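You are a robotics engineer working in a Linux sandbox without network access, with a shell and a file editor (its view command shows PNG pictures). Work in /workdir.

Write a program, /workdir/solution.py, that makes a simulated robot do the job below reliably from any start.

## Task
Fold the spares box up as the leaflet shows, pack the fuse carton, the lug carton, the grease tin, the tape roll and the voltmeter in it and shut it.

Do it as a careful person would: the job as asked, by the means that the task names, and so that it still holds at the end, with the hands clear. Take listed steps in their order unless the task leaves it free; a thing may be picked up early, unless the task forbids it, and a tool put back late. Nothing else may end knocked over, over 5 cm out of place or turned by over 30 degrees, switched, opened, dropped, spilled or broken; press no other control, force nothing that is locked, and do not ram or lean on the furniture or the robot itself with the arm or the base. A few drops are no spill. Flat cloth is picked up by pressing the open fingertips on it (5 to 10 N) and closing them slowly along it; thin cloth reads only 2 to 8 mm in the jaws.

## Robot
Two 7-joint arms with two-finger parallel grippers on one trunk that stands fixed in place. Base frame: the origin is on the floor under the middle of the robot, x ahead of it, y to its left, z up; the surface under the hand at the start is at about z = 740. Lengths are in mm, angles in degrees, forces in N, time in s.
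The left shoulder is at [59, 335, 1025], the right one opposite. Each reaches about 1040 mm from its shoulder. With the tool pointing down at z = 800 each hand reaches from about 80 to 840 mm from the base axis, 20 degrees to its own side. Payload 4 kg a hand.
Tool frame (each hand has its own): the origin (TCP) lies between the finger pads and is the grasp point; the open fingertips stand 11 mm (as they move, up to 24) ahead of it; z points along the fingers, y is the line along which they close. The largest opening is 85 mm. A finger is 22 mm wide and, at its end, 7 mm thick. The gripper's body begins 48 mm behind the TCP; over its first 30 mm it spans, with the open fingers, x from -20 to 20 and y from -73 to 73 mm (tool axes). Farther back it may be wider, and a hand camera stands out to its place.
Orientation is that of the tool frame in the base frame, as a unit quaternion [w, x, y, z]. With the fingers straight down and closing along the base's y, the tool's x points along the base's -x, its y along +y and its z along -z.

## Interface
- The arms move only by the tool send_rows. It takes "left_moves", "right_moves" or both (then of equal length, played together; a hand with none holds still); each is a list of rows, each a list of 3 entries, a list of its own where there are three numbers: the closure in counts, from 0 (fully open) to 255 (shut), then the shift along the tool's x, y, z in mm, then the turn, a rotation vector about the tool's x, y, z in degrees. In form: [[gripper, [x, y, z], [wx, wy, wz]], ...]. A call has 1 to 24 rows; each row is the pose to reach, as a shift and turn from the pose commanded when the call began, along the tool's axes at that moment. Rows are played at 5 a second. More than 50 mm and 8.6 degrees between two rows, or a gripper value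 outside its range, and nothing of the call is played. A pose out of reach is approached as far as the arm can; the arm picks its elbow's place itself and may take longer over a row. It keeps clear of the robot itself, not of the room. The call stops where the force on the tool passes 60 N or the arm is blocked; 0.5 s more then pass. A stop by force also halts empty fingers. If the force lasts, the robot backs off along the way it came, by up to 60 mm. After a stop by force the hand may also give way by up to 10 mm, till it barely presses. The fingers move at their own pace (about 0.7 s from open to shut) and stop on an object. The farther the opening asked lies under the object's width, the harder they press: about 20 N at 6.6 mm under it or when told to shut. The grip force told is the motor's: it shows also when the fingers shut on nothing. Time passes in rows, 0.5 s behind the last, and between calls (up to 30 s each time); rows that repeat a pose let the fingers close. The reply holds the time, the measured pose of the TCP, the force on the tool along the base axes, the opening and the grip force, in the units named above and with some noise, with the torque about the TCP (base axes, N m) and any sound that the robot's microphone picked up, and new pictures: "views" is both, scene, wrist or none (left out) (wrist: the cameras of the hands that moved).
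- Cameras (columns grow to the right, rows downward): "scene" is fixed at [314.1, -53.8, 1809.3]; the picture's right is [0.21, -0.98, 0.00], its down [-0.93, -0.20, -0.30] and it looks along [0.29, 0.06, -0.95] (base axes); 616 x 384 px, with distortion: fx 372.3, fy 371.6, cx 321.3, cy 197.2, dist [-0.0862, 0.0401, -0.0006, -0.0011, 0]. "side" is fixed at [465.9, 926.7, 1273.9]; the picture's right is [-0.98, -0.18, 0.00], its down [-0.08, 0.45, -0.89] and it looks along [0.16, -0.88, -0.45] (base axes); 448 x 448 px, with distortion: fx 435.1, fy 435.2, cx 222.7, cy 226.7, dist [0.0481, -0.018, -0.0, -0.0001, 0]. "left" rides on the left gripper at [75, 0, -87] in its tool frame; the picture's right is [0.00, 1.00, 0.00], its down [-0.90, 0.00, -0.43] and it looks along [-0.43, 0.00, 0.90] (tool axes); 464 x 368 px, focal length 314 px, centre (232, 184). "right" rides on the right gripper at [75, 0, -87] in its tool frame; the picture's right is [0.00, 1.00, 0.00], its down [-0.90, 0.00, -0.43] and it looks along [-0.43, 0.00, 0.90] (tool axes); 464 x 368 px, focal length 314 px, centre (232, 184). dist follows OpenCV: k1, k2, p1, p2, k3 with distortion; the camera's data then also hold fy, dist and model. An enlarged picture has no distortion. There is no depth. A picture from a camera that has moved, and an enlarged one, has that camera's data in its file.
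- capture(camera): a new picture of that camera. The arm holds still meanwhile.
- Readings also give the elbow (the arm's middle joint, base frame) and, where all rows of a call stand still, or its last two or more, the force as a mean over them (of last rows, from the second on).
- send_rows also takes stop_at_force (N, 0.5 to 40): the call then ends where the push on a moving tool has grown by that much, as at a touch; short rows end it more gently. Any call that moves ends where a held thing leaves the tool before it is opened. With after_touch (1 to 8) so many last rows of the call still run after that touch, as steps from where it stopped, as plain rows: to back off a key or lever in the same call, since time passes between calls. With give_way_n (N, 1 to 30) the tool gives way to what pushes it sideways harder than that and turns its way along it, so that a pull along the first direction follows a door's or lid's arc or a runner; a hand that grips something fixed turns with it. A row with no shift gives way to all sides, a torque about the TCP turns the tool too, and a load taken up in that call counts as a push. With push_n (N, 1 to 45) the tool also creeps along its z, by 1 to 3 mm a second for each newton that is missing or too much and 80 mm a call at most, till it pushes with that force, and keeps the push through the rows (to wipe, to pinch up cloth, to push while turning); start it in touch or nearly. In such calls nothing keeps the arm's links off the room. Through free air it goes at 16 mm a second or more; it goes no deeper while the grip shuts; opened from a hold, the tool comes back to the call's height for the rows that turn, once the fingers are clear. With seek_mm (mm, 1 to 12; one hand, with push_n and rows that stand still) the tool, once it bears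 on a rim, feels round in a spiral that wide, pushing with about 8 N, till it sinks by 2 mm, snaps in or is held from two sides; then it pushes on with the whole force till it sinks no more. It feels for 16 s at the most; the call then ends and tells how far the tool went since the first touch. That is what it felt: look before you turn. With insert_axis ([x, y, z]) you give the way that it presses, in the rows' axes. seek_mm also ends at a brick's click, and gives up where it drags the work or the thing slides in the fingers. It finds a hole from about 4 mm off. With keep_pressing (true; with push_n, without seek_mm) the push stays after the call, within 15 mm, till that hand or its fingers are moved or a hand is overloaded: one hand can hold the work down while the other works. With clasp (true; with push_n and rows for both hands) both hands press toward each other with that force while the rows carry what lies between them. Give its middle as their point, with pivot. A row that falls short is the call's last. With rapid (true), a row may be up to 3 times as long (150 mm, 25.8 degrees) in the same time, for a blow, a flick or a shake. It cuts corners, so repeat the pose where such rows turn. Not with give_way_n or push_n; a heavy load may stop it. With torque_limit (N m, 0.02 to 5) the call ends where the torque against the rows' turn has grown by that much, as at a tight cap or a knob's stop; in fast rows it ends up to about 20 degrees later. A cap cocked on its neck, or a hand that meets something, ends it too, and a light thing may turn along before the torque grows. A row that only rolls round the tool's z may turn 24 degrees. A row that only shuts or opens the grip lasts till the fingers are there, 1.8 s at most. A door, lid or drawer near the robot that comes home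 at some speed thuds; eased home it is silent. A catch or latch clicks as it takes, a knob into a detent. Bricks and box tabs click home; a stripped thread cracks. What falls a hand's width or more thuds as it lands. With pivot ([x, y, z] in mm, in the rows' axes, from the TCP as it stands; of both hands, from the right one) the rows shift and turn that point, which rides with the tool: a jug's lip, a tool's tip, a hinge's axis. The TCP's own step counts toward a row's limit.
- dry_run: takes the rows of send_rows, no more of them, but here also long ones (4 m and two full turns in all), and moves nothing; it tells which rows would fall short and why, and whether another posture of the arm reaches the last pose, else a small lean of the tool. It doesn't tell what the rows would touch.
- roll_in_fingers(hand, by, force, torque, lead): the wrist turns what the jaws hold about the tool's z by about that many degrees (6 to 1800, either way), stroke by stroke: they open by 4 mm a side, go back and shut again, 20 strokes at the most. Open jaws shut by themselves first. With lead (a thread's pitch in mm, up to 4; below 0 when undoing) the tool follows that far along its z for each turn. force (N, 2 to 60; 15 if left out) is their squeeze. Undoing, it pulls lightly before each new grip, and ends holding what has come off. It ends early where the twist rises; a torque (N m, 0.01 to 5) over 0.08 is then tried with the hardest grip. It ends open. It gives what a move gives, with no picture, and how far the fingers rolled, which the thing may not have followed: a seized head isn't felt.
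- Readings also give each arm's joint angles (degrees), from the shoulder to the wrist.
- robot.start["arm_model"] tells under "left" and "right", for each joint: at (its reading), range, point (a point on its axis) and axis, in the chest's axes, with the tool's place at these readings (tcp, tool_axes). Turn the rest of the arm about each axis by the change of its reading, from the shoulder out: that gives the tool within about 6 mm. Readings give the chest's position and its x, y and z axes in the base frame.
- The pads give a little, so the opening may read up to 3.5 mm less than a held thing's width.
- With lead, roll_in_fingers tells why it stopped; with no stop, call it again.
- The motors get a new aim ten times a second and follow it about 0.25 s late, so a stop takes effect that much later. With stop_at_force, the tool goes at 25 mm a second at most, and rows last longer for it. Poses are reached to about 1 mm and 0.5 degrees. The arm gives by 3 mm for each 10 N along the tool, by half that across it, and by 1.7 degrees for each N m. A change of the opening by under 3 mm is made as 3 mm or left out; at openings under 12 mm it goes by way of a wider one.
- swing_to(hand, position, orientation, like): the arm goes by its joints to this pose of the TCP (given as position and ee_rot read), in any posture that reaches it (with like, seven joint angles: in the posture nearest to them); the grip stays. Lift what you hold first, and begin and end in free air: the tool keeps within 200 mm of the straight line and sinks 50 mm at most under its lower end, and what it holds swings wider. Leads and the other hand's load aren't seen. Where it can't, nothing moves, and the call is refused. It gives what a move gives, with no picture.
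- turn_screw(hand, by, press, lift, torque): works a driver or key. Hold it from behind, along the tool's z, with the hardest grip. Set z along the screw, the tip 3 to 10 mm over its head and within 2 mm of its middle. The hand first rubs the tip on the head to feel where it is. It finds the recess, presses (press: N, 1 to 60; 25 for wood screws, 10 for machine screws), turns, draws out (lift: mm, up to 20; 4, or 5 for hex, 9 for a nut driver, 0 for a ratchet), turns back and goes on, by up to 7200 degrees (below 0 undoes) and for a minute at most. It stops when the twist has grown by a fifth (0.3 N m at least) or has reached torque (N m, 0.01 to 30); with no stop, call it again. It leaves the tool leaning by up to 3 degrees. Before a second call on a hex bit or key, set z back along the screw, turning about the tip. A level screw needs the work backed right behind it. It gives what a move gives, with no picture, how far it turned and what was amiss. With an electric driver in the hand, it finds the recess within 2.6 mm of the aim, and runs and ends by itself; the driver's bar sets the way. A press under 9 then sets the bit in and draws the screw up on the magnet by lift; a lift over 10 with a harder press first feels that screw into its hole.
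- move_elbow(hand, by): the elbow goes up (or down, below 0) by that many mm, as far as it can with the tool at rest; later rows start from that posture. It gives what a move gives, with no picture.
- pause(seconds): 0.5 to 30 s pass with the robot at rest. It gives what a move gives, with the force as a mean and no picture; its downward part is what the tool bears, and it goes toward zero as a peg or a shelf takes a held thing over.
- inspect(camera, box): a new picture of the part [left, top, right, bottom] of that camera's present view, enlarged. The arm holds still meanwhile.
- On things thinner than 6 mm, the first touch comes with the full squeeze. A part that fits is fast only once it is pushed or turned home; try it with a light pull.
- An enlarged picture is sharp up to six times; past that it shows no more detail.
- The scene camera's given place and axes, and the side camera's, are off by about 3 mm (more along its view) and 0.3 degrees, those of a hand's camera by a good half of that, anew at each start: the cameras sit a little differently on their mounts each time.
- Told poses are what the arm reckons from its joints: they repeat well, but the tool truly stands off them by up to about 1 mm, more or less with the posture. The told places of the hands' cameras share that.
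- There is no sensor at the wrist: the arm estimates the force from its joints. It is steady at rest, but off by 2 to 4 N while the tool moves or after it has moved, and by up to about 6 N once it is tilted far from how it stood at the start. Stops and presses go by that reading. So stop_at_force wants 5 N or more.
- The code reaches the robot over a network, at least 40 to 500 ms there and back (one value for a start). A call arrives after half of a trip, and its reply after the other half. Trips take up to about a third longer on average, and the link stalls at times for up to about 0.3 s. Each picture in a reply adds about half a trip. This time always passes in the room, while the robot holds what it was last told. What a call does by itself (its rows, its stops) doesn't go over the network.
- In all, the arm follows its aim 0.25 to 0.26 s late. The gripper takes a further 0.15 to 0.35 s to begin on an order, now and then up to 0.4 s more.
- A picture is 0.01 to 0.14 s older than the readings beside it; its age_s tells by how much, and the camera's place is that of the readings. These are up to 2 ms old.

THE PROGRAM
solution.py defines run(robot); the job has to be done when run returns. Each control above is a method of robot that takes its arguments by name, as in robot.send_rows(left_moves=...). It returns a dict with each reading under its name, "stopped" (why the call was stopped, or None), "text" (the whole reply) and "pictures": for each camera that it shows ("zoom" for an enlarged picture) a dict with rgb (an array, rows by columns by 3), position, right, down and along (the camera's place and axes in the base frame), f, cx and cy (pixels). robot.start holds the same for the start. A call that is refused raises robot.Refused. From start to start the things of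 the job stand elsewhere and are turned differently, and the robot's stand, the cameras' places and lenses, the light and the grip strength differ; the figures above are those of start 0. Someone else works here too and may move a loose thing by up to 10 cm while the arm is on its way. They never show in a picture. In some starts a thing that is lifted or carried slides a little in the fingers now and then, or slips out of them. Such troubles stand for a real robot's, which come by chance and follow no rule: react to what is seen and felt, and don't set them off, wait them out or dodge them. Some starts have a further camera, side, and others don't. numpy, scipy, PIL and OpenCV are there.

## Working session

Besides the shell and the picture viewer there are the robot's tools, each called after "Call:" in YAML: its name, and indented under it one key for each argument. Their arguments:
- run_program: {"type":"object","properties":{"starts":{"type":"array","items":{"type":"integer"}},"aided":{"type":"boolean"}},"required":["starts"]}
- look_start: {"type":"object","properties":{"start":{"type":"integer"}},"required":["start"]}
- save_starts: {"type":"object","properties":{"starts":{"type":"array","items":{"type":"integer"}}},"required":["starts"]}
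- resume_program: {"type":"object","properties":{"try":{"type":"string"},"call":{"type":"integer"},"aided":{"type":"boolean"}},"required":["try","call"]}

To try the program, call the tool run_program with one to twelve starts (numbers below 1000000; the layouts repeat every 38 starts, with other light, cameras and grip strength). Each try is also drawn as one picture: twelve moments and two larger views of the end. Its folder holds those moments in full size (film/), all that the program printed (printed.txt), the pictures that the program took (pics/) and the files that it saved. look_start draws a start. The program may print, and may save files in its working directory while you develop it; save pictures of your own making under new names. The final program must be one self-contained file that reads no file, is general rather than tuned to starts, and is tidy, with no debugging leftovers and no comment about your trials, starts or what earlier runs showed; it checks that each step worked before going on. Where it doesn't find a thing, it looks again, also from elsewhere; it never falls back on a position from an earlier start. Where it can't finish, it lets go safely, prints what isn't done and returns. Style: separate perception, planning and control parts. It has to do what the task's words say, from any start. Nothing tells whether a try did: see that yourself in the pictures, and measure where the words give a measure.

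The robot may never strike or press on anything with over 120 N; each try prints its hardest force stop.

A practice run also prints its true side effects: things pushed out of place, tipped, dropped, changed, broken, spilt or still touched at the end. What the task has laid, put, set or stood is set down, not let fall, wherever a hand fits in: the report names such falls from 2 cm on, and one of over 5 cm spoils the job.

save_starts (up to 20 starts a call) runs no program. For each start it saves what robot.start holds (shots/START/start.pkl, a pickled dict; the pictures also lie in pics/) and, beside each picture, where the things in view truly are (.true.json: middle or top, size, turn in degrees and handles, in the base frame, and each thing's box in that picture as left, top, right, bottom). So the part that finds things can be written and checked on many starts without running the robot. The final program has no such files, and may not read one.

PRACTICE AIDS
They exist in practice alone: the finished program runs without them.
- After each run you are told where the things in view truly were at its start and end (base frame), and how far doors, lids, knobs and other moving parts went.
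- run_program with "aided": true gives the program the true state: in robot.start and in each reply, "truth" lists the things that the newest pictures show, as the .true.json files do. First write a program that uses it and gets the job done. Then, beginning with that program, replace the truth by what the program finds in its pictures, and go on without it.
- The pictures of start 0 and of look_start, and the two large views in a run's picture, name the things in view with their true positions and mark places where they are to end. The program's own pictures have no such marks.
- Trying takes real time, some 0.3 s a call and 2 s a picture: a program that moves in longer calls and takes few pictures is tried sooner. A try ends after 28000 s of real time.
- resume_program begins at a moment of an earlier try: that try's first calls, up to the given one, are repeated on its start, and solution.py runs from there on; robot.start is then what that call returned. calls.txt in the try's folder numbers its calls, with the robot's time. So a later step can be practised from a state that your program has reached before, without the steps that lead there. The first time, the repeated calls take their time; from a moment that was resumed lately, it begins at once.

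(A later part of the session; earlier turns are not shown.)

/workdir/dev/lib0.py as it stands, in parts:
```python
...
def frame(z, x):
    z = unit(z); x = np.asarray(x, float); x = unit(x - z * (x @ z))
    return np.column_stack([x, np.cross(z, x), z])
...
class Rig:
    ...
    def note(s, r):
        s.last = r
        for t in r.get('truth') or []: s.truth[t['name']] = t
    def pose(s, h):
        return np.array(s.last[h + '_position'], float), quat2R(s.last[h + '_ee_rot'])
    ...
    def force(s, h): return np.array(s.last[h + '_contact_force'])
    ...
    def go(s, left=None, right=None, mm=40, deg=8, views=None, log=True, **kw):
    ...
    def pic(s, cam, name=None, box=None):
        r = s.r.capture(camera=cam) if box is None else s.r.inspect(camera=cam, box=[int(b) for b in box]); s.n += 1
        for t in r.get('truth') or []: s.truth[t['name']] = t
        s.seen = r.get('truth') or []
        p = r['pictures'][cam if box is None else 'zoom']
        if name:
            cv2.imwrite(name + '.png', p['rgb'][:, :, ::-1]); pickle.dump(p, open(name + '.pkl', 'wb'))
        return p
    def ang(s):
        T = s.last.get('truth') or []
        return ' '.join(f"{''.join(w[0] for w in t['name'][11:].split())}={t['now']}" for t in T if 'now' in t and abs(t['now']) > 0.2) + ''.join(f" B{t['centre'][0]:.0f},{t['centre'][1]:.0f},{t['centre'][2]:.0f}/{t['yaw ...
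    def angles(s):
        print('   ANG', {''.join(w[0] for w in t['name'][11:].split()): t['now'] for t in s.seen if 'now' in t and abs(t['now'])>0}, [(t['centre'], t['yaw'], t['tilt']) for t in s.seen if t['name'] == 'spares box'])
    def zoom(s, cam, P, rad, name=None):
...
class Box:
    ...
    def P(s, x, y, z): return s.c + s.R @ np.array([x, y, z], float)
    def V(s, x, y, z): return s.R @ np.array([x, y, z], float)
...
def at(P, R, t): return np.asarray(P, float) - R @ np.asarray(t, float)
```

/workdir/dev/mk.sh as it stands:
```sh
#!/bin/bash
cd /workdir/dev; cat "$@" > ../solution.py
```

Call:
resume_program:
  try: "005_start4"
  call: 20
  aided: true

```text
start 4: the program ran to its end; ended at 95 s after 38 calls; force stops 0; side effects: spares is still touched; picture: runs/010_start4/film.png
truly, at the start (base frame, mm): spares box middle [493.0, 21.0, 741.0], turned -90.0 degrees; fuse carton middle [525.0, 308.0, 749.0], turned -176.0 degrees; spares box inside top [495.0, 21.0, 743.0], turned -90.0 degrees; lug carton middle [421.0, 280.0, 750.0], turned -108.0 degrees; grease tin middle [612.0, 256.0, 749.0], turned -145.0 degrees; tape roll middle [348.0, -203.0, 749.0], turned 59.0 degrees; voltmeter middle [588.0, -239.0, 750.0], turned 173.0 degrees; spares box right side middle [493.0, -103.0, 741.0], turned to 0.0 degrees (shut 90.0, open 0.0); spares box right back ear middle [589.0, -103.0, 741.0], turned to 0.0 degrees (shut 90.0, open 0.0); spares box right front ear middle [394.0, -102.0, 741.0], turned to -0.0 degrees (shut 90.0, open 0.0); spares box back wall middle [590.0, 21.0, 741.0], turned to -0.0 degrees (shut 90.0, open 0.0); spares box right lid wing middle [684.0, -93.0, 741.0], turned to 0.0 degrees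 (shut 90.0, open 0.0); spares box front wall middle [397.0, 22.0, 741.0], turned to -0.0 degrees (shut 90.0, open 0.0); spares box lid middle [682.0, 21.0, 741.0], turned to 0.0 degrees (shut 90.0, open 0.0); spares box wall top middle [371.0, 22.0, 741.0], turned to -0.0 degrees (shut 90.0, open 0.0); spares box inner wall middle [345.0, 22.0, 741.0], turned to 0.0 degrees (shut 90.0, open 0.0)
truly, at the end (base frame, mm): spares box middle [495.0, 24.0, 741.0], turned -90.0 degrees; fuse carton middle [525.0, 308.0, 749.0], turned -176.0 degrees; spares box inside top [497.0, 24.0, 743.0], turned -90.0 degrees; lug carton middle [421.0, 280.0, 750.0], turned -108.0 degrees; grease tin middle [612.0, 256.0, 749.0], turned -145.0 degrees; tape roll middle [348.0, -203.0, 749.0], turned 59.0 degrees; voltmeter middle [588.0, -239.0, 750.0], turned 173.0 degrees; spares box right side middle [494.0, -100.0, 741.0], turned to 0.0 degrees (shut 90.0, open 0.0); spares box front wall middle [398.0, 24.0, 742.0], turned to 0.0 degrees (shut 90.0, open 0.0); spares box back wall middle [592.0, 23.0, 741.0], turned to 0.0 degrees (shut 90.0, open 0.0); spares box left side middle [496.0, 148.0, 742.0], turned to 0.1 degrees (shut 90.0, open 0.0); spares box wall top middle [372.0, 25.0, 742.0], turned to -0.0 degrees (shut 90.0, open 0.0); spares box right back ear middle [590.0, -101.0, 742.0], turned to 0.1 degrees (shut 90.0, open 0.0); spares box right front ear middle [395.0, -100.0, 742.0], turned to 0.0 degrees (shut 90.0, open 0.0); spares box left back ear middle [592.0, 147.0, 742.0], turned to 0.1 degrees (shut 90.0, open 0.0); spares box left front ear middle [397.0, 148.0, 742.0], turned to 0.0 degrees (shut 90.0, open 0.0)
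truly, parts that move: spares box right side turns from 90 (shut) to 0 (open) degrees: 0 at the start, 0 to 13.1 on the way, 0 at the end; spares box right back ear turns from 90 (shut) to 0 (open) degrees: 0 at the start, 0 to 0.1 on the way, 0.1 at the end; spares box right front ear turns from 90 (shut) to 0 (open) degrees: -0 at the start, -0 to -0 on the way, 0 at the end; spares box back wall turns from 90 (shut) to 0 (open) degrees: -0 at the start, -0 to -0 on the way, 0 at the end; spares box right lid wing turns from 90 (shut) to 0 (open) degrees: 0 at the start, 0 to 0 on the way, 0 at the end; spares box front wall turns from 90 (shut) to 0 (open) degrees: -0 at the start, -0 to -0 on the way, 0 at the end; spares box lid turns from 90 (shut) to 0 (open) degrees: 0 at the start, 0 to 0 on the way, 0 at the end; spares box wall top turns from 90 (shut) to 0 (open) degrees: -0 at the start, -0 to -0 on the way, -0 at the end
x-face
  cmd 3.0 true 0.2 r=44.8 n=-1.5 Fr=8.5 Fn=1.2
  cmd 6.0 true 2.6 r=44.8 n=-1.1 Fr=7.7 Fn=0.4
  cmd 9.0 true 4.6 r=44.7 n=-1.3 Fr=8.2 Fn=-1.8
  cmd 12.0 true 7.0 r=44.7 n=-1.5 Fr=7.7 Fn=-2.4
  cmd 15.0 true 9.6 r=44.7 n=-1.2 Fr=8.4 Fn=-4.2
  cmd 18.0 true 0.0 r=37.4 n=10.4 Fr=-0.3 Fn=2.0
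#11 t=57.6 r p=[ 492.3 -147.4  775.2] err=[-1.2 -0.3 -0.4] 0.2 F=[-0.2  0.2  0.6] op=0.0   B494,22,741/-90/0 
#12 t=58.7 r p=[ 492.7 -175.3  785.9] err=[-0.8 -0.2  0.3] 0.2 F=[-0.7  0.5  1.6] op=0.0   B494,21,741/-90/0 
x-face out 4
  cmd 3.0 true 0.0 r=44.9 n=-0.2 Fr=9.5 Fn=-0.3
  cmd 6.0 true 1.7 r=44.4 n=-0.0 Fr=9.5 Fn=-1.4
  cmd 9.0 true 4.5 r=44.6 n=-0.1 Fr=8.1 Fn=-2.1
  cmd 12.0 true 6.9 r=44.5 n=0.2 Fr=9.1 Fn=-2.7
  cmd 15.0 true 8.3 r=44.3 n=0.3 Fr=8.2 Fn=-4.0
  cmd 18.0 true 9.4 r=44.4 n=1.1 Fr=8.0 Fn=-4.1
  cmd 21.0 true 0.0 r=36.3 n=13.0 Fr=0.9 Fn=-0.2
#23 t=73.8 r p=[ 492.7 -148.6  776.6] err=[-0.8 -0.6 -0.6] 0.5 F=[-1.6  0.5  0.8] op=0.0   B494,22,741/-90/0 
#24 t=75.0 r p=[ 492.4 -175.7  786.9] err=[-1.1  0.3 -0.3] 0.5 F=[-0.6  0.  -0.8] op=0.0   B494,22,741/-90/0 
x-face 10
  cmd 3.0 true 0.0 r=43.3 n=-1.4 Fr=11.3 Fn=1.0
  cmd 6.0 true 1.5 r=43.3 n=-1.2 Fr=11.3 Fn=-0.5
  cmd 9.0 true 3.4 r=43.1 n=-1.2 Fr=10.8 Fn=-2.4
  cmd 12.0 true 6.5 r=42.7 n=-1.1 Fr=13.3 Fn=-2.5
  cmd 15.0 true 7.6 r=42.7 n=-1.0 Fr=11.1 Fn=-3.3
  cmd 18.0 true 9.8 r=42.4 n=-1.0 Fr=11.5 Fn=-3.8
  cmd 21.0 true 11.6 r=42.3 n=-1.0 Fr=12.5 Fn=-3.6
  cmd 24.0 true 13.1 r=42.2 n=0.1 Fr=11.6 Fn=-4.5
  cmd 27.0 true 0.0 r=31.8 n=13.6 Fr=0.1 Fn=-0.7
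#37 t=93.4 r p=[ 492.3 -144.9  779.5] err=[-1.2  0.3  0.1] 0.4 F=[-0.2  1.2  0.2] op=0.0   B495,24,741/-90/0 
#38 t=94.5 r p=[ 492.7 -173.8  789.3] err=[-0.8 -0.6 -0.1] 0.5 F=[-0.1  0.9  0.5] op=0.0   B495,24,741/-90/0
```

```bash
cd /workdir/dev && cat > e3.py <<'E'
def run(robot):
    g = Rig(robot); B = Box([493.5,21.3],-90)
    p,R = g.cmd['left']
    g.go(left=[(p + [0,0,30], None, 255)], log=False)
    R = frame(B.V(0.4,0,-1), B.V(-1,0,0)); t=[11,0,23.6]
    g.go(left=[(at(B.P(-128,0,20),R,t), R, 255)], log=False)
    g.go(left=[(at(B.P(-128,0,-6),R,t), R, 255)], mm=5)
    R = frame(B.V(0,0,-1), B.V(1,0,0)); t=[-11,0,23.6]; grip=255; d=7; z0=0
    g.go(right=[(at(B.P(160,30,30),R,t), R, grip)], log=False)
    g.go(right=[(at(B.P(152,30,z0+1),R,t), R, grip),(at(B.P(150,30,z0),R,t), R, grip)], mm=10, log=False)
    g.go(right=[(at(B.P(147.3-d,30,z0),R,t), R, grip)], mm=4, log=False)
    L=248.8-d; a=0
    def to(a1):
        nonlocal a
        bs = np.linspace(a,a1,1+int(np.ceil(abs(a1-a)/(0.5 if a<2 else 1.5))))[1:]; a=a1
        g.go(right=[(at(B.P(-101.5+L*np.cos(np.radians(b)),30,z0+L*np.sin(np.radians(b))),R,t), R, grip) for b in list(bs)+[a1,a1]], log=False)
        p,Rm = g.pose('right'); q = B.R.T @ (p + Rm @ t - B.c) - [-101.5,0,1.5]
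        th = a; c,s = np.cos(np.radians(th)), np.sin(np.radians(th))
        F = B.R.T @ g.force('right')
        print(f'  cmd {a:.1f} r={q[0]*c+q[2]*s:.1f} n={-q[0]*s+q[2]*c:.1f} Fr={F[0]*c+F[2]*s:.1f} Fn={-F[0]*s+F[2]*c:.1f}', g.ang())
    for a1 in (2,5,10,15,20,25,30,40,50): to(a1)
    g.zoom('side', B.P(0,0,80), 250, 'a')
    for a1 in (40,30,20,10,5,0): to(a1)
    p = g.cmd['right'][0]
    g.go(right=[(p + B.V(d+12,0,0), R, grip),(p + B.V(d+20,0,60), R, grip)], mm=10)
    p = g.cmd['left'][0]
    g.go(left=[(p + B.V(-5,0,60), None, grip)], mm=5)
    g.pic('scene','b'); g.angles()
    g.note(robot.pause(seconds=10)); print(g.ang())
E
./mk.sh lib0.py kin.py e3.py
```

```text
(no output)
```

Call:
resume_program:
  try: "005_start4"
  call: 20
  aided: true

```text
start 4: the program ran to its end; ended at 101 s after 27 calls; force stops 0; side effects: none; picture: runs/011_start4/film.png
truly, at the start (base frame, mm): spares box middle [493.0, 21.0, 741.0], turned -90.0 degrees; fuse carton middle [525.0, 308.0, 749.0], turned -176.0 degrees; spares box inside top [495.0, 21.0, 743.0], turned -90.0 degrees; lug carton middle [421.0, 280.0, 750.0], turned -108.0 degrees; grease tin middle [612.0, 256.0, 749.0], turned -145.0 degrees; tape roll middle [348.0, -203.0, 749.0], turned 59.0 degrees; voltmeter middle [588.0, -239.0, 750.0], turned 173.0 degrees; spares box right side middle [493.0, -103.0, 741.0], turned to 0.0 degrees (shut 90.0, open 0.0); spares box right back ear middle [589.0, -103.0, 741.0], turned to 0.0 degrees (shut 90.0, open 0.0); spares box right front ear middle [394.0, -102.0, 741.0], turned to -0.0 degrees (shut 90.0, open 0.0); spares box back wall middle [590.0, 21.0, 741.0], turned to -0.0 degrees (shut 90.0, open 0.0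); spares box right lid wing middle [684.0, -93.0, 741.0], turned to 0.0 degrees (shut 90.0, open 0.0); spares box front wall middle [397.0, 22.0, 741.0], turned to -0.0 degrees (shut 90.0, open 0.0); spares box lid middle [682.0, 21.0, 741.0], turned to 0.0 degrees (shut 90.0, open 0.0); spares box wall top middle [371.0, 22.0, 741.0], turned to -0.0 degrees (shut 90.0, open 0.0); spares box inner wall middle [345.0, 22.0, 741.0], turned to 0.0 degrees (shut 90.0, open 0.0)
truly, at the end (base frame, mm): spares box middle [494.0, 22.0, 742.0], turned -90.0 degrees; fuse carton middle [525.0, 308.0, 749.0], turned -176.0 degrees; spares box inside top [496.0, 22.0, 743.0], turned -90.0 degrees; lug carton middle [421.0, 280.0, 750.0], turned -108.0 degrees; grease tin middle [612.0, 256.0, 749.0], turned -145.0 degrees; tape roll middle [348.0, -203.0, 749.0], turned 59.0 degrees; voltmeter middle [588.0, -239.0, 750.0], turned 173.0 degrees; spares box left side middle [494.0, 146.0, 745.0], turned to 8.4 degrees (shut 90.0, open 0.0); spares box right side middle [495.0, -102.0, 742.0], turned to -0.1 degrees (shut 90.0, open 0.0); spares box right back ear middle [591.0, -101.0, 742.0], turned to 0.0 degrees (shut 90.0, open 0.0); spares box left back ear middle [590.0, 146.0, 745.0], turned to 0.7 degrees (shut 90.0, open 0.0); spares box left front ear middle [395.0, 146.0, 745.0], turned to 0.8 degrees (shut 90.0, open 0.0); spares box right front ear middle [395.0, -102.0, 742.0], turned to 0.0 degrees (shut 90.0, open 0.0); spares box front wall middle [397.0, 22.0, 742.0], turned to 1.0 degrees (shut 90.0, open 0.0); spares box back wall middle [591.0, 22.0, 742.0], turned to -0.0 degrees (shut 90.0, open 0.0); spares box right lid wing middle [686.0, -91.0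, 742.0], turned to -0.0 degrees (shut 90.0, open 0.0)
truly, parts that move: spares box right side turns from 90 (shut) to 0 (open) degrees: 0 at the start, -0.1 to 11.3 on the way, -0.1 at the end; spares box right back ear turns from 90 (shut) to 0 (open) degrees: 0 at the start, 0 to 0 on the way, 0 at the end; spares box right front ear turns from 90 (shut) to 0 (open) degrees: -0 at the start, -0 to -0 on the way, 0 at the end; spares box back wall turns from 90 (shut) to 0 (open) degrees: -0 at the start, -0 to 14.4 on the way, -0 at the end; spares box right lid wing turns from 90 (shut) to 0 (open) degrees: 0 at the start, 0 to 0 on the way, -0 at the end; spares box front wall turns from 90 (shut) to 0 (open) degrees: -0 at the start, -0 to 1.9 on the way, 1 at the end; spares box lid turns from 90 (shut) to 0 (open) degrees: 0 at the start, 0 to 0 on the way, 0 at the end; spares box wall top turns from 90 (shut) to 0 (open) degrees: -0 at the start, -0 to -0 on the way, -0 at the end
#3 t=46.5 l p=[493.7 147.9 768.8] err=[0.2 0.  8.8] 0.5 F=[-1.6  4.3 17.5] op=0.0   B494,21,741/-90/0 
  cmd 2.0 r=247.8 n=-3.0 Fr=9.2 Fn=-0.6 ls=1.5 bw=0.5 B494,21,744/-90/2
  cmd 5.0 r=247.8 n=-3.2 Fr=7.1 Fn=-1.2 ls=4.4 rs=0.5 bw=1.3 B494,22,749/-90/5
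  cmd 10.0 r=247.6 n=-3.4 Fr=7.6 Fn=-3.0 ls=9.2 rs=1.5 fw=0.5 bw=2.6 B493,23,758/-90/9
  cmd 15.0 r=247.3 n=-3.8 Fr=8.7 Fn=-2.7 ls=13.6 rs=3.2 fw=0.5 bw=3.7 B494,25,766/-90/14
  cmd 20.0 r=247.2 n=-3.7 Fr=8.9 Fn=-1.3 ls=18.3 rs=3.9 fw=0.5 bw=4.9 B494,27,774/-90/19
  cmd 25.0 r=247.4 n=-3.9 Fr=9.1 Fn=-3.2 ls=23.0 rs=4.5 fw=0.6 bw=6.2 B494,30,782/-90/23
  cmd 30.0 r=247.5 n=-3.6 Fr=7.6 Fn=-2.7 ls=27.9 rs=5.0 bw=7.6 fw=0.6 B494,34,790/-90/28
  cmd 40.0 r=247.3 n=-4.1 Fr=10.3 Fn=-1.2 ls=37.2 rs=8.0 bw=10.7 fw=0.8 B494,43,804/-90/38
  cmd 50.0 r=246.8 n=-3.5 Fr=10.8 Fn=-2.9 ls=46.5 rs=11.3 lfe=0.8 bw=14.4 fw=0.8 B494,55,816/-90/47
  cmd 40.0 r=247.2 n=-2.4 Fr=9.9 Fn=-0.2 ls=38.1 rs=6.8 lbe=0.7 lfe=0.8 bw=10.2 fw=1.7 B494,44,805/-90/38
  cmd 30.0 r=247.5 n=-2.4 Fr=8.2 Fn=1.2 ls=28.7 rs=4.3 lbe=0.7 lfe=0.8 fw=1.9 bw=7.0 B494,34,790/-90/29
  cmd 20.0 r=247.2 n=-2.7 Fr=7.7 Fn=1.9 ls=19.0 rs=2.8 lbe=0.7 lfe=0.8 fw=1.9 bw=4.2 B495,27,775/-90/19
  cmd 10.0 r=247.3 n=-2.4 Fr=8.7 Fn=1.7 ls=9.4 rs=1.3 lbe=0.7 lfe=0.8 fw=1.9 bw=1.7 B495,23,758/-90/9
  cmd 5.0 r=247.4 n=-1.9 Fr=7.0 Fn=1.5 ls=4.6 rs=0.9 lbe=0.7 lfe=0.8 fw=1.3 bw=0.5 B495,22,750/-90/5
  cmd 0.0 r=247.4 n=-1.4 Fr=6.7 Fn=2.8 lbe=0.7 lfe=0.8 fw=1.1 B495,22,742/-90/0
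#24 t=86.7 r p=[ 522.6 -157.4  823.6] err=[-0.9 -0.4  0. ] 0.2 F=[-1.2  0.5 -0.7] op=0.0  lbe=0.7 lfe=0.8 fw=1.1 B495,22,742/-90/0 
#25 t=90.0 l p=[493.8 152.6 820.8] err=[ 0.3 -0.3  0.8] 0.1 F=[ 0.9 -0.7 -0.7] op=0.0  ls=8.4 lbe=0.7 lfe=0.8 fw=1.0 B494,22,742/-90/0 
   ANG {'ls': 8.4, 'rs': -0.1, 'lbe': 0.7, 'lfe': 0.8, 'fw': 1.0} [([494.0, 22.0, 742.0], -90.0, 0)]
ls=8.4 lbe=0.7 lfe=0.8 fw=1.0 B494,22,742/-90/0
```

View /workdir/runs/011_start4/a.png

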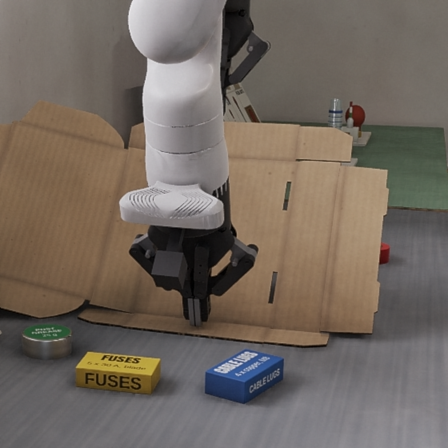

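```bash
cd /workdir/dev && tail -4 ../runs/011_start4/calls.txt; cat > e5.py <<'E'
def run(robot):
    g = Rig(robot); B = Box([494.3,22],-90)
    R = frame(B.V(-0.3,0,-1), B.V(1,0,0)); t=[11,0,23.6]
    g.go(right=[(at(B.P(30,0,60),R,t), R, 255)], log=False)
    g.go(right=[(at(B.P(30,0,10),R,t), R, 255)], log=False)
    g.go(right=[(at(B.P(30,0,-7),R,t), R, 255)], mm=5)
    # open gripper, lower finger inner corner
    def fr(lean):
        z = B.V(np.sin(np.radians(lean)),0,-np.cos(np.radians(lean)))
        return frame(z, B.V(0,1,0))
    R = fr(35); sg = 1 if R[2,1] < 0 else -1
    t = [0, sg*42.5, 11]
    g.go(left=[(at(B.P(-165,0,60),R,t), R, 0)])
    g.go(left=[(at(B.P(-155,0,3.0),R,t), R, 0)], mm=10)
    g.go(left=[(at(B.P(-138,0,3.0),R,t), R, 0)], mm=4)
    def pt(th, r, n): 
        c,s = np.cos(np.radians(th)), np.sin(np.radians(th))
        return B.P(-(101.5 + r*c + n*s), 0, 1.5 + r*s - n*c)
    def arc(a0,a1,r,n=1.5,R=R,t=t,grip=0,step=4):
        g.go(left=[(at(pt(a,r,n),R,t), R, grip) for a in np.linspace(a0,a1,2+int(abs(a1-a0)/step))[1:]])
    arc(5,20,37); arc(20,45,37); arc(45,70,37); arc(70,90,37)
    g.zoom('side', B.P(-100,0,40), 150, 'a')
    arc(90,15,37)
    g.note(robot.pause(seconds=5)); print(g.ang())
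    g.go(left=[(at(B.P(-170,0,20),R,t), R, 0),(at(B.P(-170,0,100),R,t), R, 0)])
    R = fr(20); t=[0,-sg*4.3,23.6]
    g.go(left=[(at(B.P(-170,0,100),R,t), R, 255),(at(B.P(-165,0,10),R,t), R, 255)])
    g.pic('scene'); 
    for amax in (110,130,150,165):
        if amax>120: R = fr(0)
        arc(25,amax,36,4,R,t,255,6)
        arc(amax,25,36,4,R,t,255,6)
    g.note(robot.pause(seconds=20)); print(g.ang())
    
E
./mk.sh lib0.py kin.py e5.py
```

```text
44 86.7 s send_rows
45 90.0 s send_rows
46 90.3 s capture
47 101.2 s pause
```

Call:
resume_program:
  try: "011_start4"
  call: 47
  aided: true

```text
start 4: the program ran to its end; ended at 194 s after 26 calls; force stops 0; side effects: spares is still touched; picture: runs/012_start4/film.png
truly, at the start (base frame, mm): spares box middle [493.0, 21.0, 741.0], turned -90.0 degrees; fuse carton middle [525.0, 308.0, 749.0], turned -176.0 degrees; spares box inside top [495.0, 21.0, 743.0], turned -90.0 degrees; lug carton middle [421.0, 280.0, 750.0], turned -108.0 degrees; grease tin middle [612.0, 256.0, 749.0], turned -145.0 degrees; tape roll middle [348.0, -203.0, 749.0], turned 59.0 degrees; voltmeter middle [588.0, -239.0, 750.0], turned 173.0 degrees; spares box right side middle [493.0, -103.0, 741.0], turned to 0.0 degrees (shut 90.0, open 0.0); spares box right back ear middle [589.0, -103.0, 741.0], turned to 0.0 degrees (shut 90.0, open 0.0); spares box right front ear middle [394.0, -102.0, 741.0], turned to -0.0 degrees (shut 90.0, open 0.0); spares box back wall middle [590.0, 21.0, 741.0], turned to -0.0 degrees (shut 90.0, open 0.0); spares box right lid wing middle [684.0, -93.0, 741.0], turned to 0.0 degrees (shut 90.0, open 0.0); spares box front wall middle [397.0, 22.0, 741.0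], turned to -0.0 degrees (shut 90.0, open 0.0); spares box lid middle [682.0, 21.0, 741.0], turned to 0.0 degrees (shut 90.0, open 0.0); spares box wall top middle [371.0, 22.0, 741.0], turned to -0.0 degrees (shut 90.0, open 0.0); spares box inner wall middle [345.0, 22.0, 741.0], turned to 0.0 degrees (shut 90.0, open 0.0)
truly, at the end (base frame, mm): spares box middle [495.0, 23.0, 741.0], turned -90.0 degrees; fuse carton middle [525.0, 308.0, 749.0], turned -176.0 degrees; spares box inside top [497.0, 23.0, 743.0], turned -90.0 degrees; lug carton middle [421.0, 280.0, 750.0], turned -108.0 degrees; grease tin middle [612.0, 256.0, 749.0], turned -145.0 degrees; tape roll middle [348.0, -203.0, 749.0], turned 59.0 degrees; voltmeter middle [588.0, -239.0, 750.0], turned 173.0 degrees; spares box left side middle [495.0, 128.0, 764.0], turned to 80.2 degrees (shut 90.0, open 0.0); spares box right side middle [496.0, -102.0, 742.0], turned to 0.1 degrees (shut 90.0, open 0.0); spares box left back ear middle [591.0, 133.0, 763.0], turned to -11.9 degrees (shut 90.0, open 0.0); spares box left front ear middle [397.0, 134.0, 763.0], turned to -11.9 degrees (shut 90.0, open 0.0); spares box back wall middle [592.0, 23.0, 741.0], turned to 0.0 degrees (shut 90.0, open 0.0); spares box front wall middle [399.0, 23.0, 742.0], turned to 0.1 degrees (shut 90.0, open 0.0); spares box wall top middle [373.0, 23.0, 742.0], turned to -0.0 degrees (shut 90.0, open 0.0); spares box right back ear middle [592.0, -101.0, 742.0], turned to 0.1 degrees (shut 90.0, open 0.0); spares box right front ear middle [396.0, -101.0, 742.0], turned to 0.0 degrees (shut 90.0, open 0.0)
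truly, parts that move: spares box right side turns from 90 (shut) to 0 (open) degrees: 0 at the start, -0.1 to 11.3 on the way, 0.1 at the end; spares box right back ear turns from 90 (shut) to 0 (open) degrees: 0 at the start, 0 to 0.1 on the way, 0.1 at the end; spares box right front ear turns from 90 (shut) to 0 (open) degrees: -0 at the start, -0 to -0 on the way, 0 at the end; spares box back wall turns from 90 (shut) to 0 (open) degrees: -0 at the start, -0 to 14.4 on the way, 0 at the end; spares box right lid wing turns from 90 (shut) to 0 (open) degrees: 0 at the start, 0 to 0 on the way, -0 at the end; spares box front wall turns from 90 (shut) to 0 (open) degrees: -0 at the start, -0 to 1.9 on the way, 0.1 at the end; spares box lid turns from 90 (shut) to 0 (open) degrees: 0 at the start, 0 to 0 on the way, 0 at the end; spares box wall top turns from 90 (shut) to 0 (open) degrees: -0 at the start, -0 to -0 on the way, -0 at the end
=[494.9 159.7 833.6] err=[0.6 1.2 0.2] 0.4 F=[ 1.7 -0.5 -2.2] op=85.1  ls=8.4 fw=1.0 lbe=0.7 lfe=0.8 B494,22,741/-90/0 
#5 t=110.8 l p=[493.6 148.8 776.4] err=[-0.7  0.3  0. ] 0.2 F=[0.9 1.1 0.9] op=85.1  ls=8.4 lbe=0.7 lfe=0.8 fw=1.0 B494,22,741/-90/0 
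#6 t=112.6 l p=[495.  133.4 776.8] err=[0.7 1.9 0.4] 0.6 F=[ 0.3  6.  -1.1] op=85.1  ls=14.9 lbe=0.7 fw=1.0 lfe=0.7 B494,22,741/-90/0 
#7 t=114.2 l p=[494.4 130.8 785.7] err=[ 0.1  0.5 -0.4] 0.2 F=[ 0.8  2.3 -3.2] op=85.1  ls=26.2 lbe=0.7 fw=1.0 lfe=0.7 B494,22,741/-90/0 
#8 t=116.3 l p=[494.5 122.6 799.6] err=[ 0.2  0.4 -0.4] 0.4 F=[ 3.1  1.2 -9.3] op=85.1  ls=46.4 fw=1.0 lbe=0.7 lfe=0.7 B495,22,741/-90/0 
#9 t=118.5 l p=[494.1 110.4 808.8] err=[-0.2  1.3 -0.3] 0.3 F=[ 2.6  4.8 -4.2] op=85.1  ls=67.6 fw=1.0 lbe=0.7 lfe=0.7 B495,22,741/-90/0 
#10 t=120.4 l p=[494.3  97.9 812.1] err=[0.  1.4 0.2] 0.4 F=[ 0.4  5.8 -1.8] op=85.1  ls=86.6 fw=1.0 lbe=0.7 lfe=0.7 B495,22,741/-90/0 
#13 t=125.8 l p=[494.  131.3 783.5] err=[-0.3  0.2  0.5] 0.2 F=[ 2.1  1.2 -0.2] op=85.1  ls=44.2 lbe=0.7 lfe=0.7 fw=0.9 B495,22,741/-90/0 
ls=44.2 lbe=0.7 lfe=0.7 fw=0.9 B495,23,741/-90/0
#14 t=132.9 l p=[494.1 164.5 873.1] err=[-0.2  1.  -0.3] 0.5 F=[ 0.5 -0.6 -0.9] op=85.1  fw=0.9 ls=44.2 lbe=0.7 B495,23,741/-90/0 
#15 t=134.6 l p=[493.9 198.9 770.3] err=[-0.4 -0.2 -0.4] 0.1 F=[ 3.1  0.2 -1.4] op=0.0  ls=44.2 fw=0.9 lbe=0.7 lfe=0.7 B495,23,741/-90/0 
#17 t=138.8 l p=[494.8 128.4 797.4] err=[ 0.5  1.3 -0. ] 0.3 F=[ 0.7  4.1 -3.1] op=0.0  ls=107.5 lbe=0.7 fw=0.9 lfe=0.7 B495,23,741/-90/0 
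#18 t=142.5 l p=[494.3 170.1 774.1] err=[0.  0.2 0.3] 0.3 F=[ 1.  -0.2 -0.4] op=0.0  ls=53.7 lbe=0.7 fw=0.9 lfe=0.7 B495,23,741/-90/0 
#19 t=147.3 l p=[494.3 108.9 795.9] err=[0.  1.2 0.7] 0.5 F=[2.6 5.9 0.2] op=0.0  ls=127.6 lbe=0.7 fw=0.3 B495,23,741/-90/0 
#20 t=151.6 l p=[494.3 163.  776.2] err=[ 0.   0.9 -0.5] 0.4 F=[ 2.1  0.3 -1. ] op=0.0  ls=64.8 lbe=0.6 fw=0.3 B495,23,741/-90/0 
#21 t=156.6 l p=[494.9 101.9 789.7] err=[0.6 3.3 3.1] 0.5 F=[-0.5  6.3  4.7] op=0.0  ls=139.2 lbe=-7.9 lfe=-7.9 B495,23,741/-90/0 
#22 t=161.5 l p=[494.3 162.5 776. ] err=[ 0.   0.4 -0.7] 0.4 F=[ 1.2  0.2 -1.2] op=0.0  ls=73.4 lbe=-1.1 lfe=-1.1 B495,23,741/-90/0 
#23 t=167.1 l p=[494.7  98.9 785.5] err=[0.4 4.8 7.2] 0.5 F=[-3.3 10.6 15. ] op=0.0  ls=146.0 lbe=-23.9 lfe=-23.9 B495,23,741/-90/0 
#24 t=172.7 l p=[494.  163.2 775.8] err=[-0.3  1.1 -0.9] 0.4 F=[1.7 1.3 0.4] op=0.0  ls=80.3 lfe=-11.9 lbe=-11.9 B495,23,741/-90/0 
ls=80.2 lbe=-11.9 lfe=-11.9 B495,23,741/-90/0
```

```bash
cd /workdir/dev && cat > e5.py <<'E'
def run(robot):
    g = Rig(robot); B = Box([494.3,22],-90)
    R = frame(B.V(-0.3,0,-1), B.V(1,0,0)); t=[11,0,23.6]
    g.go(right=[(at(B.P(30,0,60),R,t), R, 255)], log=False)
    g.go(right=[(at(B.P(30,0,10),R,t), R, 255)], log=False)
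    g.go(right=[(at(B.P(30,0,-7),R,t), R, 255)], mm=5, log=False)
    def fr(lean):
        z = B.V(np.sin(np.radians(lean)),0,-np.cos(np.radians(lean)))
        return frame(z, B.V(0,1,0))
    R = fr(35); sg = 1 if R[2,1] < 0 else -1
    t = [0, sg*42.5, 11]
    g.go(left=[(at(B.P(-165,0,60),R,t), R, 0)], log=False)
    g.go(left=[(at(B.P(-155,0,3.0),R,t), R, 0)], mm=10, log=False)
    g.go(left=[(at(B.P(-138,0,3.0),R,t), R, 0)], mm=4, log=False)
    def pt(th, r, n): 
        c,s = np.cos(np.radians(th)), np.sin(np.radians(th))
        return B.P(-(101.5 + r*c + n*s), 0, 1.5 + r*s - n*c)
    def arc(a0,a1,r,n=1.5,R=R,t=t,grip=0,step=8):
        g.go(left=[(at(pt(a,r,n),R,t), R, grip) for a in np.linspace(a0,a1,2+int(abs(a1-a0)/step))[1:]], log=False)
        return g.truth['spares box left side']['now']
    def F():
        return B.R.T @ g.force('left')
    a0=5
    for amax,hold in ((45,0),(45,0),(45,10),(60,0),(90,0),(90,0),(90,0),(90,5),(90,20),(90,30)):
        a=arc(a0,amax,37); f0=F(); a2=None
        if hold: g.note(robot.pause(seconds=hold)); a2=g.truth['spares box left side']['now']
        f1=F()
        a0 = 5 if amax<70 else 25
        b=arc(amax,a0,37)
        print(amax,hold,a,a2,'->',b,f0,f1)
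    g.go(left=[(at(B.P(-170,0,20),R,t), R, 0),(at(B.P(-170,0,100),R,t), R, 0)], log=False)
    R = fr(0); t=[0,-sg*4.3,23.6]
    g.go(left=[(at(B.P(-170,0,100),R,t), R, 255),(at(B.P(-165,0,10),R,t), R, 255)], log=False)
    for amax,hold in ((135,0),(135,0),(135,5),(135,20),(135,30)):
        a=arc(35,amax,36,4,R,t,255); f0=F(); a2=None
        if hold: g.note(robot.pause(seconds=hold)); a2=g.truth['spares box left side']['now']
        f1=F()
        b=arc(amax,35,36,4,R,t,255)
        print(amax,hold,a,a2,'->',b,f0,f1,g.ang())
    for i in range(3):
        g.note(robot.pause(seconds=30)); print(g.ang())
E
./mk.sh lib0.py kin.py e5.py
```

```text
(no output)
```

Call:
resume_program:
  try: "011_start4"
  call: 47
  aided: true

```text
start 4: the program ran to its end; ended at 414 s after 48 calls; force stops 0; side effects: spares is still touched; spares left side is still touched; picture: runs/013_start4/film.png
truly, at the start (base frame, mm): spares box middle [493.0, 21.0, 741.0], turned -90.0 degrees; fuse carton middle [525.0, 308.0, 749.0], turned -176.0 degrees; spares box inside top [495.0, 21.0, 743.0], turned -90.0 degrees; lug carton middle [421.0, 280.0, 750.0], turned -108.0 degrees; grease tin middle [612.0, 256.0, 749.0], turned -145.0 degrees; tape roll middle [348.0, -203.0, 749.0], turned 59.0 degrees; voltmeter middle [588.0, -239.0, 750.0], turned 173.0 degrees; spares box right side middle [493.0, -103.0, 741.0], turned to 0.0 degrees (shut 90.0, open 0.0); spares box right back ear middle [589.0, -103.0, 741.0], turned to 0.0 degrees (shut 90.0, open 0.0); spares box right front ear middle [394.0, -102.0, 741.0], turned to -0.0 degrees (shut 90.0, open 0.0); spares box back wall middle [590.0, 21.0, 741.0], turned to -0.0 degrees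 (shut 90.0, open 0.0); spares box right lid wing middle [684.0, -93.0, 741.0], turned to 0.0 degrees (shut 90.0, open 0.0); spares box front wall middle [397.0, 22.0, 741.0], turned to -0.0 degrees (shut 90.0, open 0.0); spares box lid middle [682.0, 21.0, 741.0], turned to 0.0 degrees (shut 90.0, open 0.0); spares box wall top middle [371.0, 22.0, 741.0], turned to -0.0 degrees (shut 90.0, open 0.0); spares box inner wall middle [345.0, 22.0, 741.0], turned to 0.0 degrees (shut 90.0, open 0.0)
truly, at the end (base frame, mm): spares box middle [498.0, 19.0, 741.0], turned -90.0 degrees; fuse carton middle [525.0, 308.0, 749.0], turned -176.0 degrees; spares box inside top [499.0, 19.0, 743.0], turned -90.0 degrees; lug carton middle [421.0, 280.0, 750.0], turned -108.0 degrees; grease tin middle [612.0, 256.0, 749.0], turned -145.0 degrees; tape roll middle [348.0, -203.0, 749.0], turned 59.0 degrees; voltmeter middle [588.0, -239.0, 750.0], turned 173.0 degrees; spares box left side middle [498.0, 138.0, 755.0], turned to 38.0 degrees (shut 90.0, open 0.0); spares box right side middle [497.0, -105.0, 742.0], turned to 0.1 degrees (shut 90.0, open 0.0); spares box back wall middle [594.0, 18.0, 741.0], turned to 0.1 degrees (shut 90.0, open 0.0); spares box left front ear middle [399.0, 139.0, 755.0], turned to 0.0 degrees (shut 90.0, open 0.0); spares box front wall middle [401.0, 20.0, 742.0], turned to 0.2 degrees (shut 90.0, open 0.0); spares box left back ear middle [595.0, 137.0, 755.0], turned to 0.3 degrees (shut 90.0, open 0.0); spares box wall top middle [375.0, 20.0, 742.0], turned to -0.0 degrees (shut 90.0, open 0.0); spares box right back ear middle [593.0, -106.0, 742.0], turned to 0.1 degrees (shut 90.0, open 0.0); spares box right front ear middle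 [397.0, -104.0, 742.0], turned to -0.0 degrees (shut 90.0, open 0.0)
truly, parts that move: spares box right side turns from 90 (shut) to 0 (open) degrees: 0 at the start, -0.1 to 0.1 on the way, 0.1 at the end; spares box right back ear turns from 90 (shut) to 0 (open) degrees: 0 at the start, 0 to 0.1 on the way, 0.1 at the end; spares box right front ear turns from 90 (shut) to 0 (open) degrees: -0 at the start, -0 to -0 on the way, -0 at the end; spares box back wall turns from 90 (shut) to 0 (open) degrees: -0 at the start, -0 to 0.1 on the way, 0.1 at the end; spares box right lid wing turns from 90 (shut) to 0 (open) degrees: 0 at the start, 0 to 0 on the way, -0 at the end; spares box front wall turns from 90 (shut) to 0 (open) degrees: -0 at the start, -0 to 1 on the way, 0.2 at the end; spares box lid turns from 90 (shut) to 0 (open) degrees: 0 at the start, 0 to 0 on the way, 0 at the end; spares box wall top turns from 90 (shut) to 0 (open) degrees: -0 at the start, -0 to -0 on the way, -0 at the end
45 0 45.3 None -> 19.2 [-1.2  3.8 -5.5] [-1.2  3.8 -5.5]
45 0 45.8 None -> 20.6 [-1.9  1.7 -7.7] [-1.9  1.7 -7.7]
45 10 45.9 45.7 -> 24.3 [-3.9 -1.  -5.9] [-3.4  0.4 -5.4]
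60 0 57.3 None -> 27.0 [-2.6  1.8 -5.4] [-2.6  1.8 -5.4]
90 0 86.2 None -> 42.2 [-4.5  0.4 -3.9] [-4.5  0.4 -3.9]
90 0 86.9 None -> 44.4 [-5.7  1.2 -3. ] [-5.7  1.2 -3. ]
90 0 86.6 None -> 45.9 [-2.7  0.6 -2.6] [-2.7  0.6 -2.6]
90 5 87.7 87.7 -> 50.2 [-6.8  0.3 -0.8] [-6.4  0.6 -1.2]
90 20 87.7 87.8 -> 50.8 [-5.2 -0.2 -1.1] [-5.1  0.4 -1.8]
90 30 87.5 87.6 -> 50.8 [-4.4 -2.3 -0.7] [-4.2 -1.7 -0.7]
135 0 129.5 None -> 39.8 [-4.1  2.3 -0.5] [-4.1  2.3 -0.5] ls=39.8 fw=0.3 lbe=0.4 B497,22,741/-90/0
135 0 129.6 None -> 39.1 [-4.2  0.8  3.2] [-4.2  0.8  3.2] ls=39.1 fw=0.3 lbe=0.4 B497,22,741/-90/0
135 5 128.7 129.3 -> 39.4 [-4.1  1.9  2.8] [-4.2  1.4  3. ] ls=39.4 lbe=0.4 B497,22,741/-90/0
135 20 128.4 128.6 -> 39.3 [-2.7  3.2  3.6] [-2.6  3.   3.5] ls=39.3 lbe=0.4 B497,22,741/-90/0
135 30 129.4 129.7 -> 40.0 [-2.3  2.6  2.2] [-2.5  2.6  2.1] ls=40.0 lbe=0.4 B497,22,741/-90/0
ls=38.6 lbe=0.4 B497,20,741/-91/0
ls=38.3 lbe=0.3 B498,19,741/-90/0
ls=38.0 lbe=0.3 B498,19,741/-90/0
```

View /workdir/runs/013_start4/film.png

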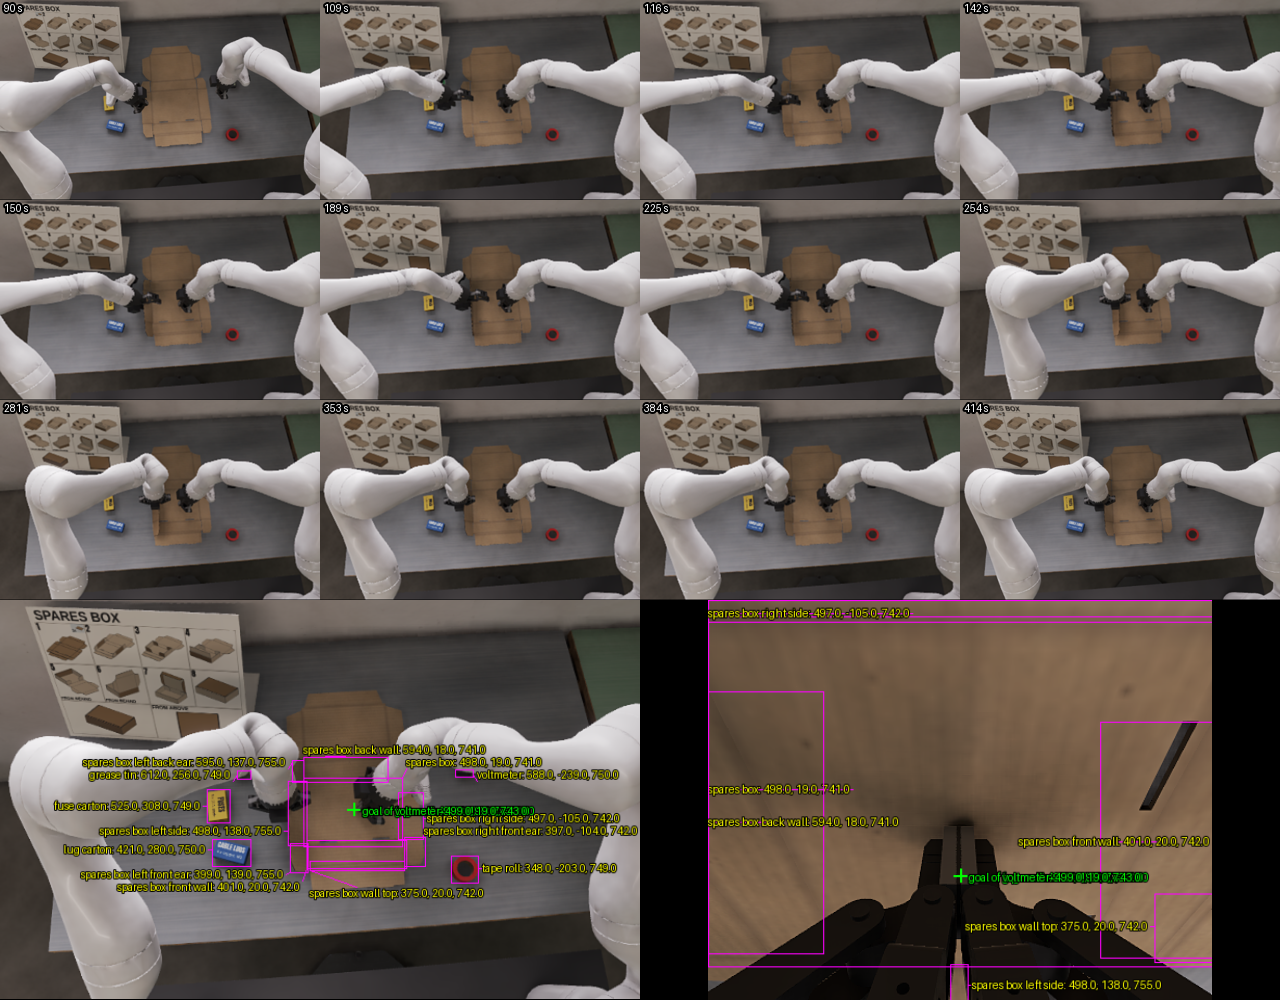

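```bash
cd /workdir/dev && tail -2 ../runs/013_start4/calls.txt; cat > e6.py <<'E'
def run(robot):
    g = Rig(robot); B = Box([498,19],-90)
    g.zoom('side', B.P(-120,0,40), 100, 'a')
    g.pic('left','b')
    p=g.cmd['left'][0]
    g.go(left=[(p+B.V(-10,0,0),None,255)],mm=5)
    g.go(left=[(p+B.V(-30,0,0),None,255)],mm=5)
    g.go(left=[(p+B.V(-30,0,100),None,255)],mm=20)
    g.zoom('side', B.P(-120,0,40), 100, 'c')
    a=np.hstack([cv2.resize(cv2.imread(n+'.png'),(448,448)) for n in 'abc']); cv2.imwrite('all.png',(255*(a/255)**0.7).astype('u1'))
E
./mk.sh lib0.py kin.py e6.py
```

```text
94 383.6 s pause
95 414.3 s pause
```

Call:
resume_program:
  try: "013_start4"
  call: 92
  aided: true

```text
start 4: the program ran to its end; ended at 328 s after 7 calls; force stops 0; side effects: spares is still touched; picture: runs/014_start4/film.png
truly, at the start (base frame, mm): spares box middle [493.0, 21.0, 741.0], turned -90.0 degrees; fuse carton middle [525.0, 308.0, 749.0], turned -176.0 degrees; spares box inside top [495.0, 21.0, 743.0], turned -90.0 degrees; lug carton middle [421.0, 280.0, 750.0], turned -108.0 degrees; grease tin middle [612.0, 256.0, 749.0], turned -145.0 degrees; tape roll middle [348.0, -203.0, 749.0], turned 59.0 degrees; voltmeter middle [588.0, -239.0, 750.0], turned 173.0 degrees; spares box right side middle [493.0, -103.0, 741.0], turned to 0.0 degrees (shut 90.0, open 0.0); spares box right back ear middle [589.0, -103.0, 741.0], turned to 0.0 degrees (shut 90.0, open 0.0); spares box right front ear middle [394.0, -102.0, 741.0], turned to -0.0 degrees (shut 90.0, open 0.0); spares box back wall middle [590.0, 21.0, 741.0], turned to -0.0 degrees (shut 90.0, open 0.0); spares box right lid wing middle [684.0, -93.0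, 741.0], turned to 0.0 degrees (shut 90.0, open 0.0); spares box front wall middle [397.0, 22.0, 741.0], turned to -0.0 degrees (shut 90.0, open 0.0); spares box lid middle [682.0, 21.0, 741.0], turned to 0.0 degrees (shut 90.0, open 0.0); spares box wall top middle [371.0, 22.0, 741.0], turned to -0.0 degrees (shut 90.0, open 0.0); spares box inner wall middle [345.0, 22.0, 741.0], turned to 0.0 degrees (shut 90.0, open 0.0)
truly, at the end (base frame, mm): spares box middle [497.0, 22.0, 741.0], turned -90.0 degrees; fuse carton middle [525.0, 308.0, 749.0], turned -176.0 degrees; spares box inside top [499.0, 22.0, 743.0], turned -90.0 degrees; lug carton middle [421.0, 280.0, 750.0], turned -108.0 degrees; grease tin middle [612.0, 256.0, 749.0], turned -145.0 degrees; tape roll middle [348.0, -203.0, 749.0], turned 59.0 degrees; voltmeter middle [588.0, -239.0, 750.0], turned 173.0 degrees; spares box right side middle [496.0, -103.0, 742.0], turned to 0.1 degrees (shut 90.0, open 0.0); spares box back wall middle [594.0, 21.0, 741.0], turned to 0.1 degrees (shut 90.0, open 0.0); spares box front wall middle [400.0, 22.0, 742.0], turned to 0.2 degrees (shut 90.0, open 0.0); spares box wall top middle [374.0, 23.0, 742.0], turned to -0.0 degrees (shut 90.0, open 0.0); spares box left side middle [498.0, 135.0, 761.0], turned to 58.1 degrees (shut 90.0, open 0.0); spares box right back ear middle [592.0, -103.0, 742.0], turned to 0.1 degrees (shut 90.0, open 0.0); spares box right front ear middle [397.0, -102.0, 742.0], turned to -0.0 degrees (shut 90.0, open 0.0); spares box inner wall middle [349.0, 23.0, 742.0], turned to -0.0 degrees (shut 90.0, open 0.0); spares box left front ear middle [399.0, 136.0, 761.0], turned to 0.0 degrees (shut 90.0, open 0.0)
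truly, parts that move: spares box right side turns from 90 (shut) to 0 (open) degrees: 0 at the start, -0.1 to 0.1 on the way, 0.1 at the end; spares box right back ear turns from 90 (shut) to 0 (open) degrees: 0 at the start, 0 to 0.1 on the way, 0.1 at the end; spares box right front ear turns from 90 (shut) to 0 (open) degrees: -0 at the start, -0 to -0 on the way, -0 at the end; spares box back wall turns from 90 (shut) to 0 (open) degrees: -0 at the start, -0 to 0.1 on the way, 0.1 at the end; spares box right lid wing turns from 90 (shut) to 0 (open) degrees: 0 at the start, 0 to 0 on the way, -0 at the end; spares box front wall turns from 90 (shut) to 0 (open) degrees: -0 at the start, -0 to 1 on the way, 0.2 at the end; spares box lid turns from 90 (shut) to 0 (open) degrees: 0 at the start, 0 to 0 on the way, 0 at the end; spares box wall top turns from 90 (shut) to 0 (open) degrees: -0 at the start, -0 to -0 on the way, -0 at the end
#4 t=324.4 l p=[495.1 171.5 783.9] err=[ 0.2 -7.  -3.9] 0.5 F=[3.  3.7 2.6] op=0.0  ls=33.6 lbe=0.4 B497,22,741/-90/0 
#5 t=325.9 l p=[494.3 190.1 782.4] err=[-0.6 -8.4 -5.4] 0.6 F=[ 2.2  3.1 -1.7] op=0.0  ls=58.1 lbe=0.4 B497,22,741/-90/0 
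#6 t=327.9 l p=[494.9 191.1 882.3] err=[ 0.  -7.4 -5.5] 0.6 F=[ 0.8  1.7 -2.4] op=0.0  ls=58.1 B497,22,741/-90/0
```

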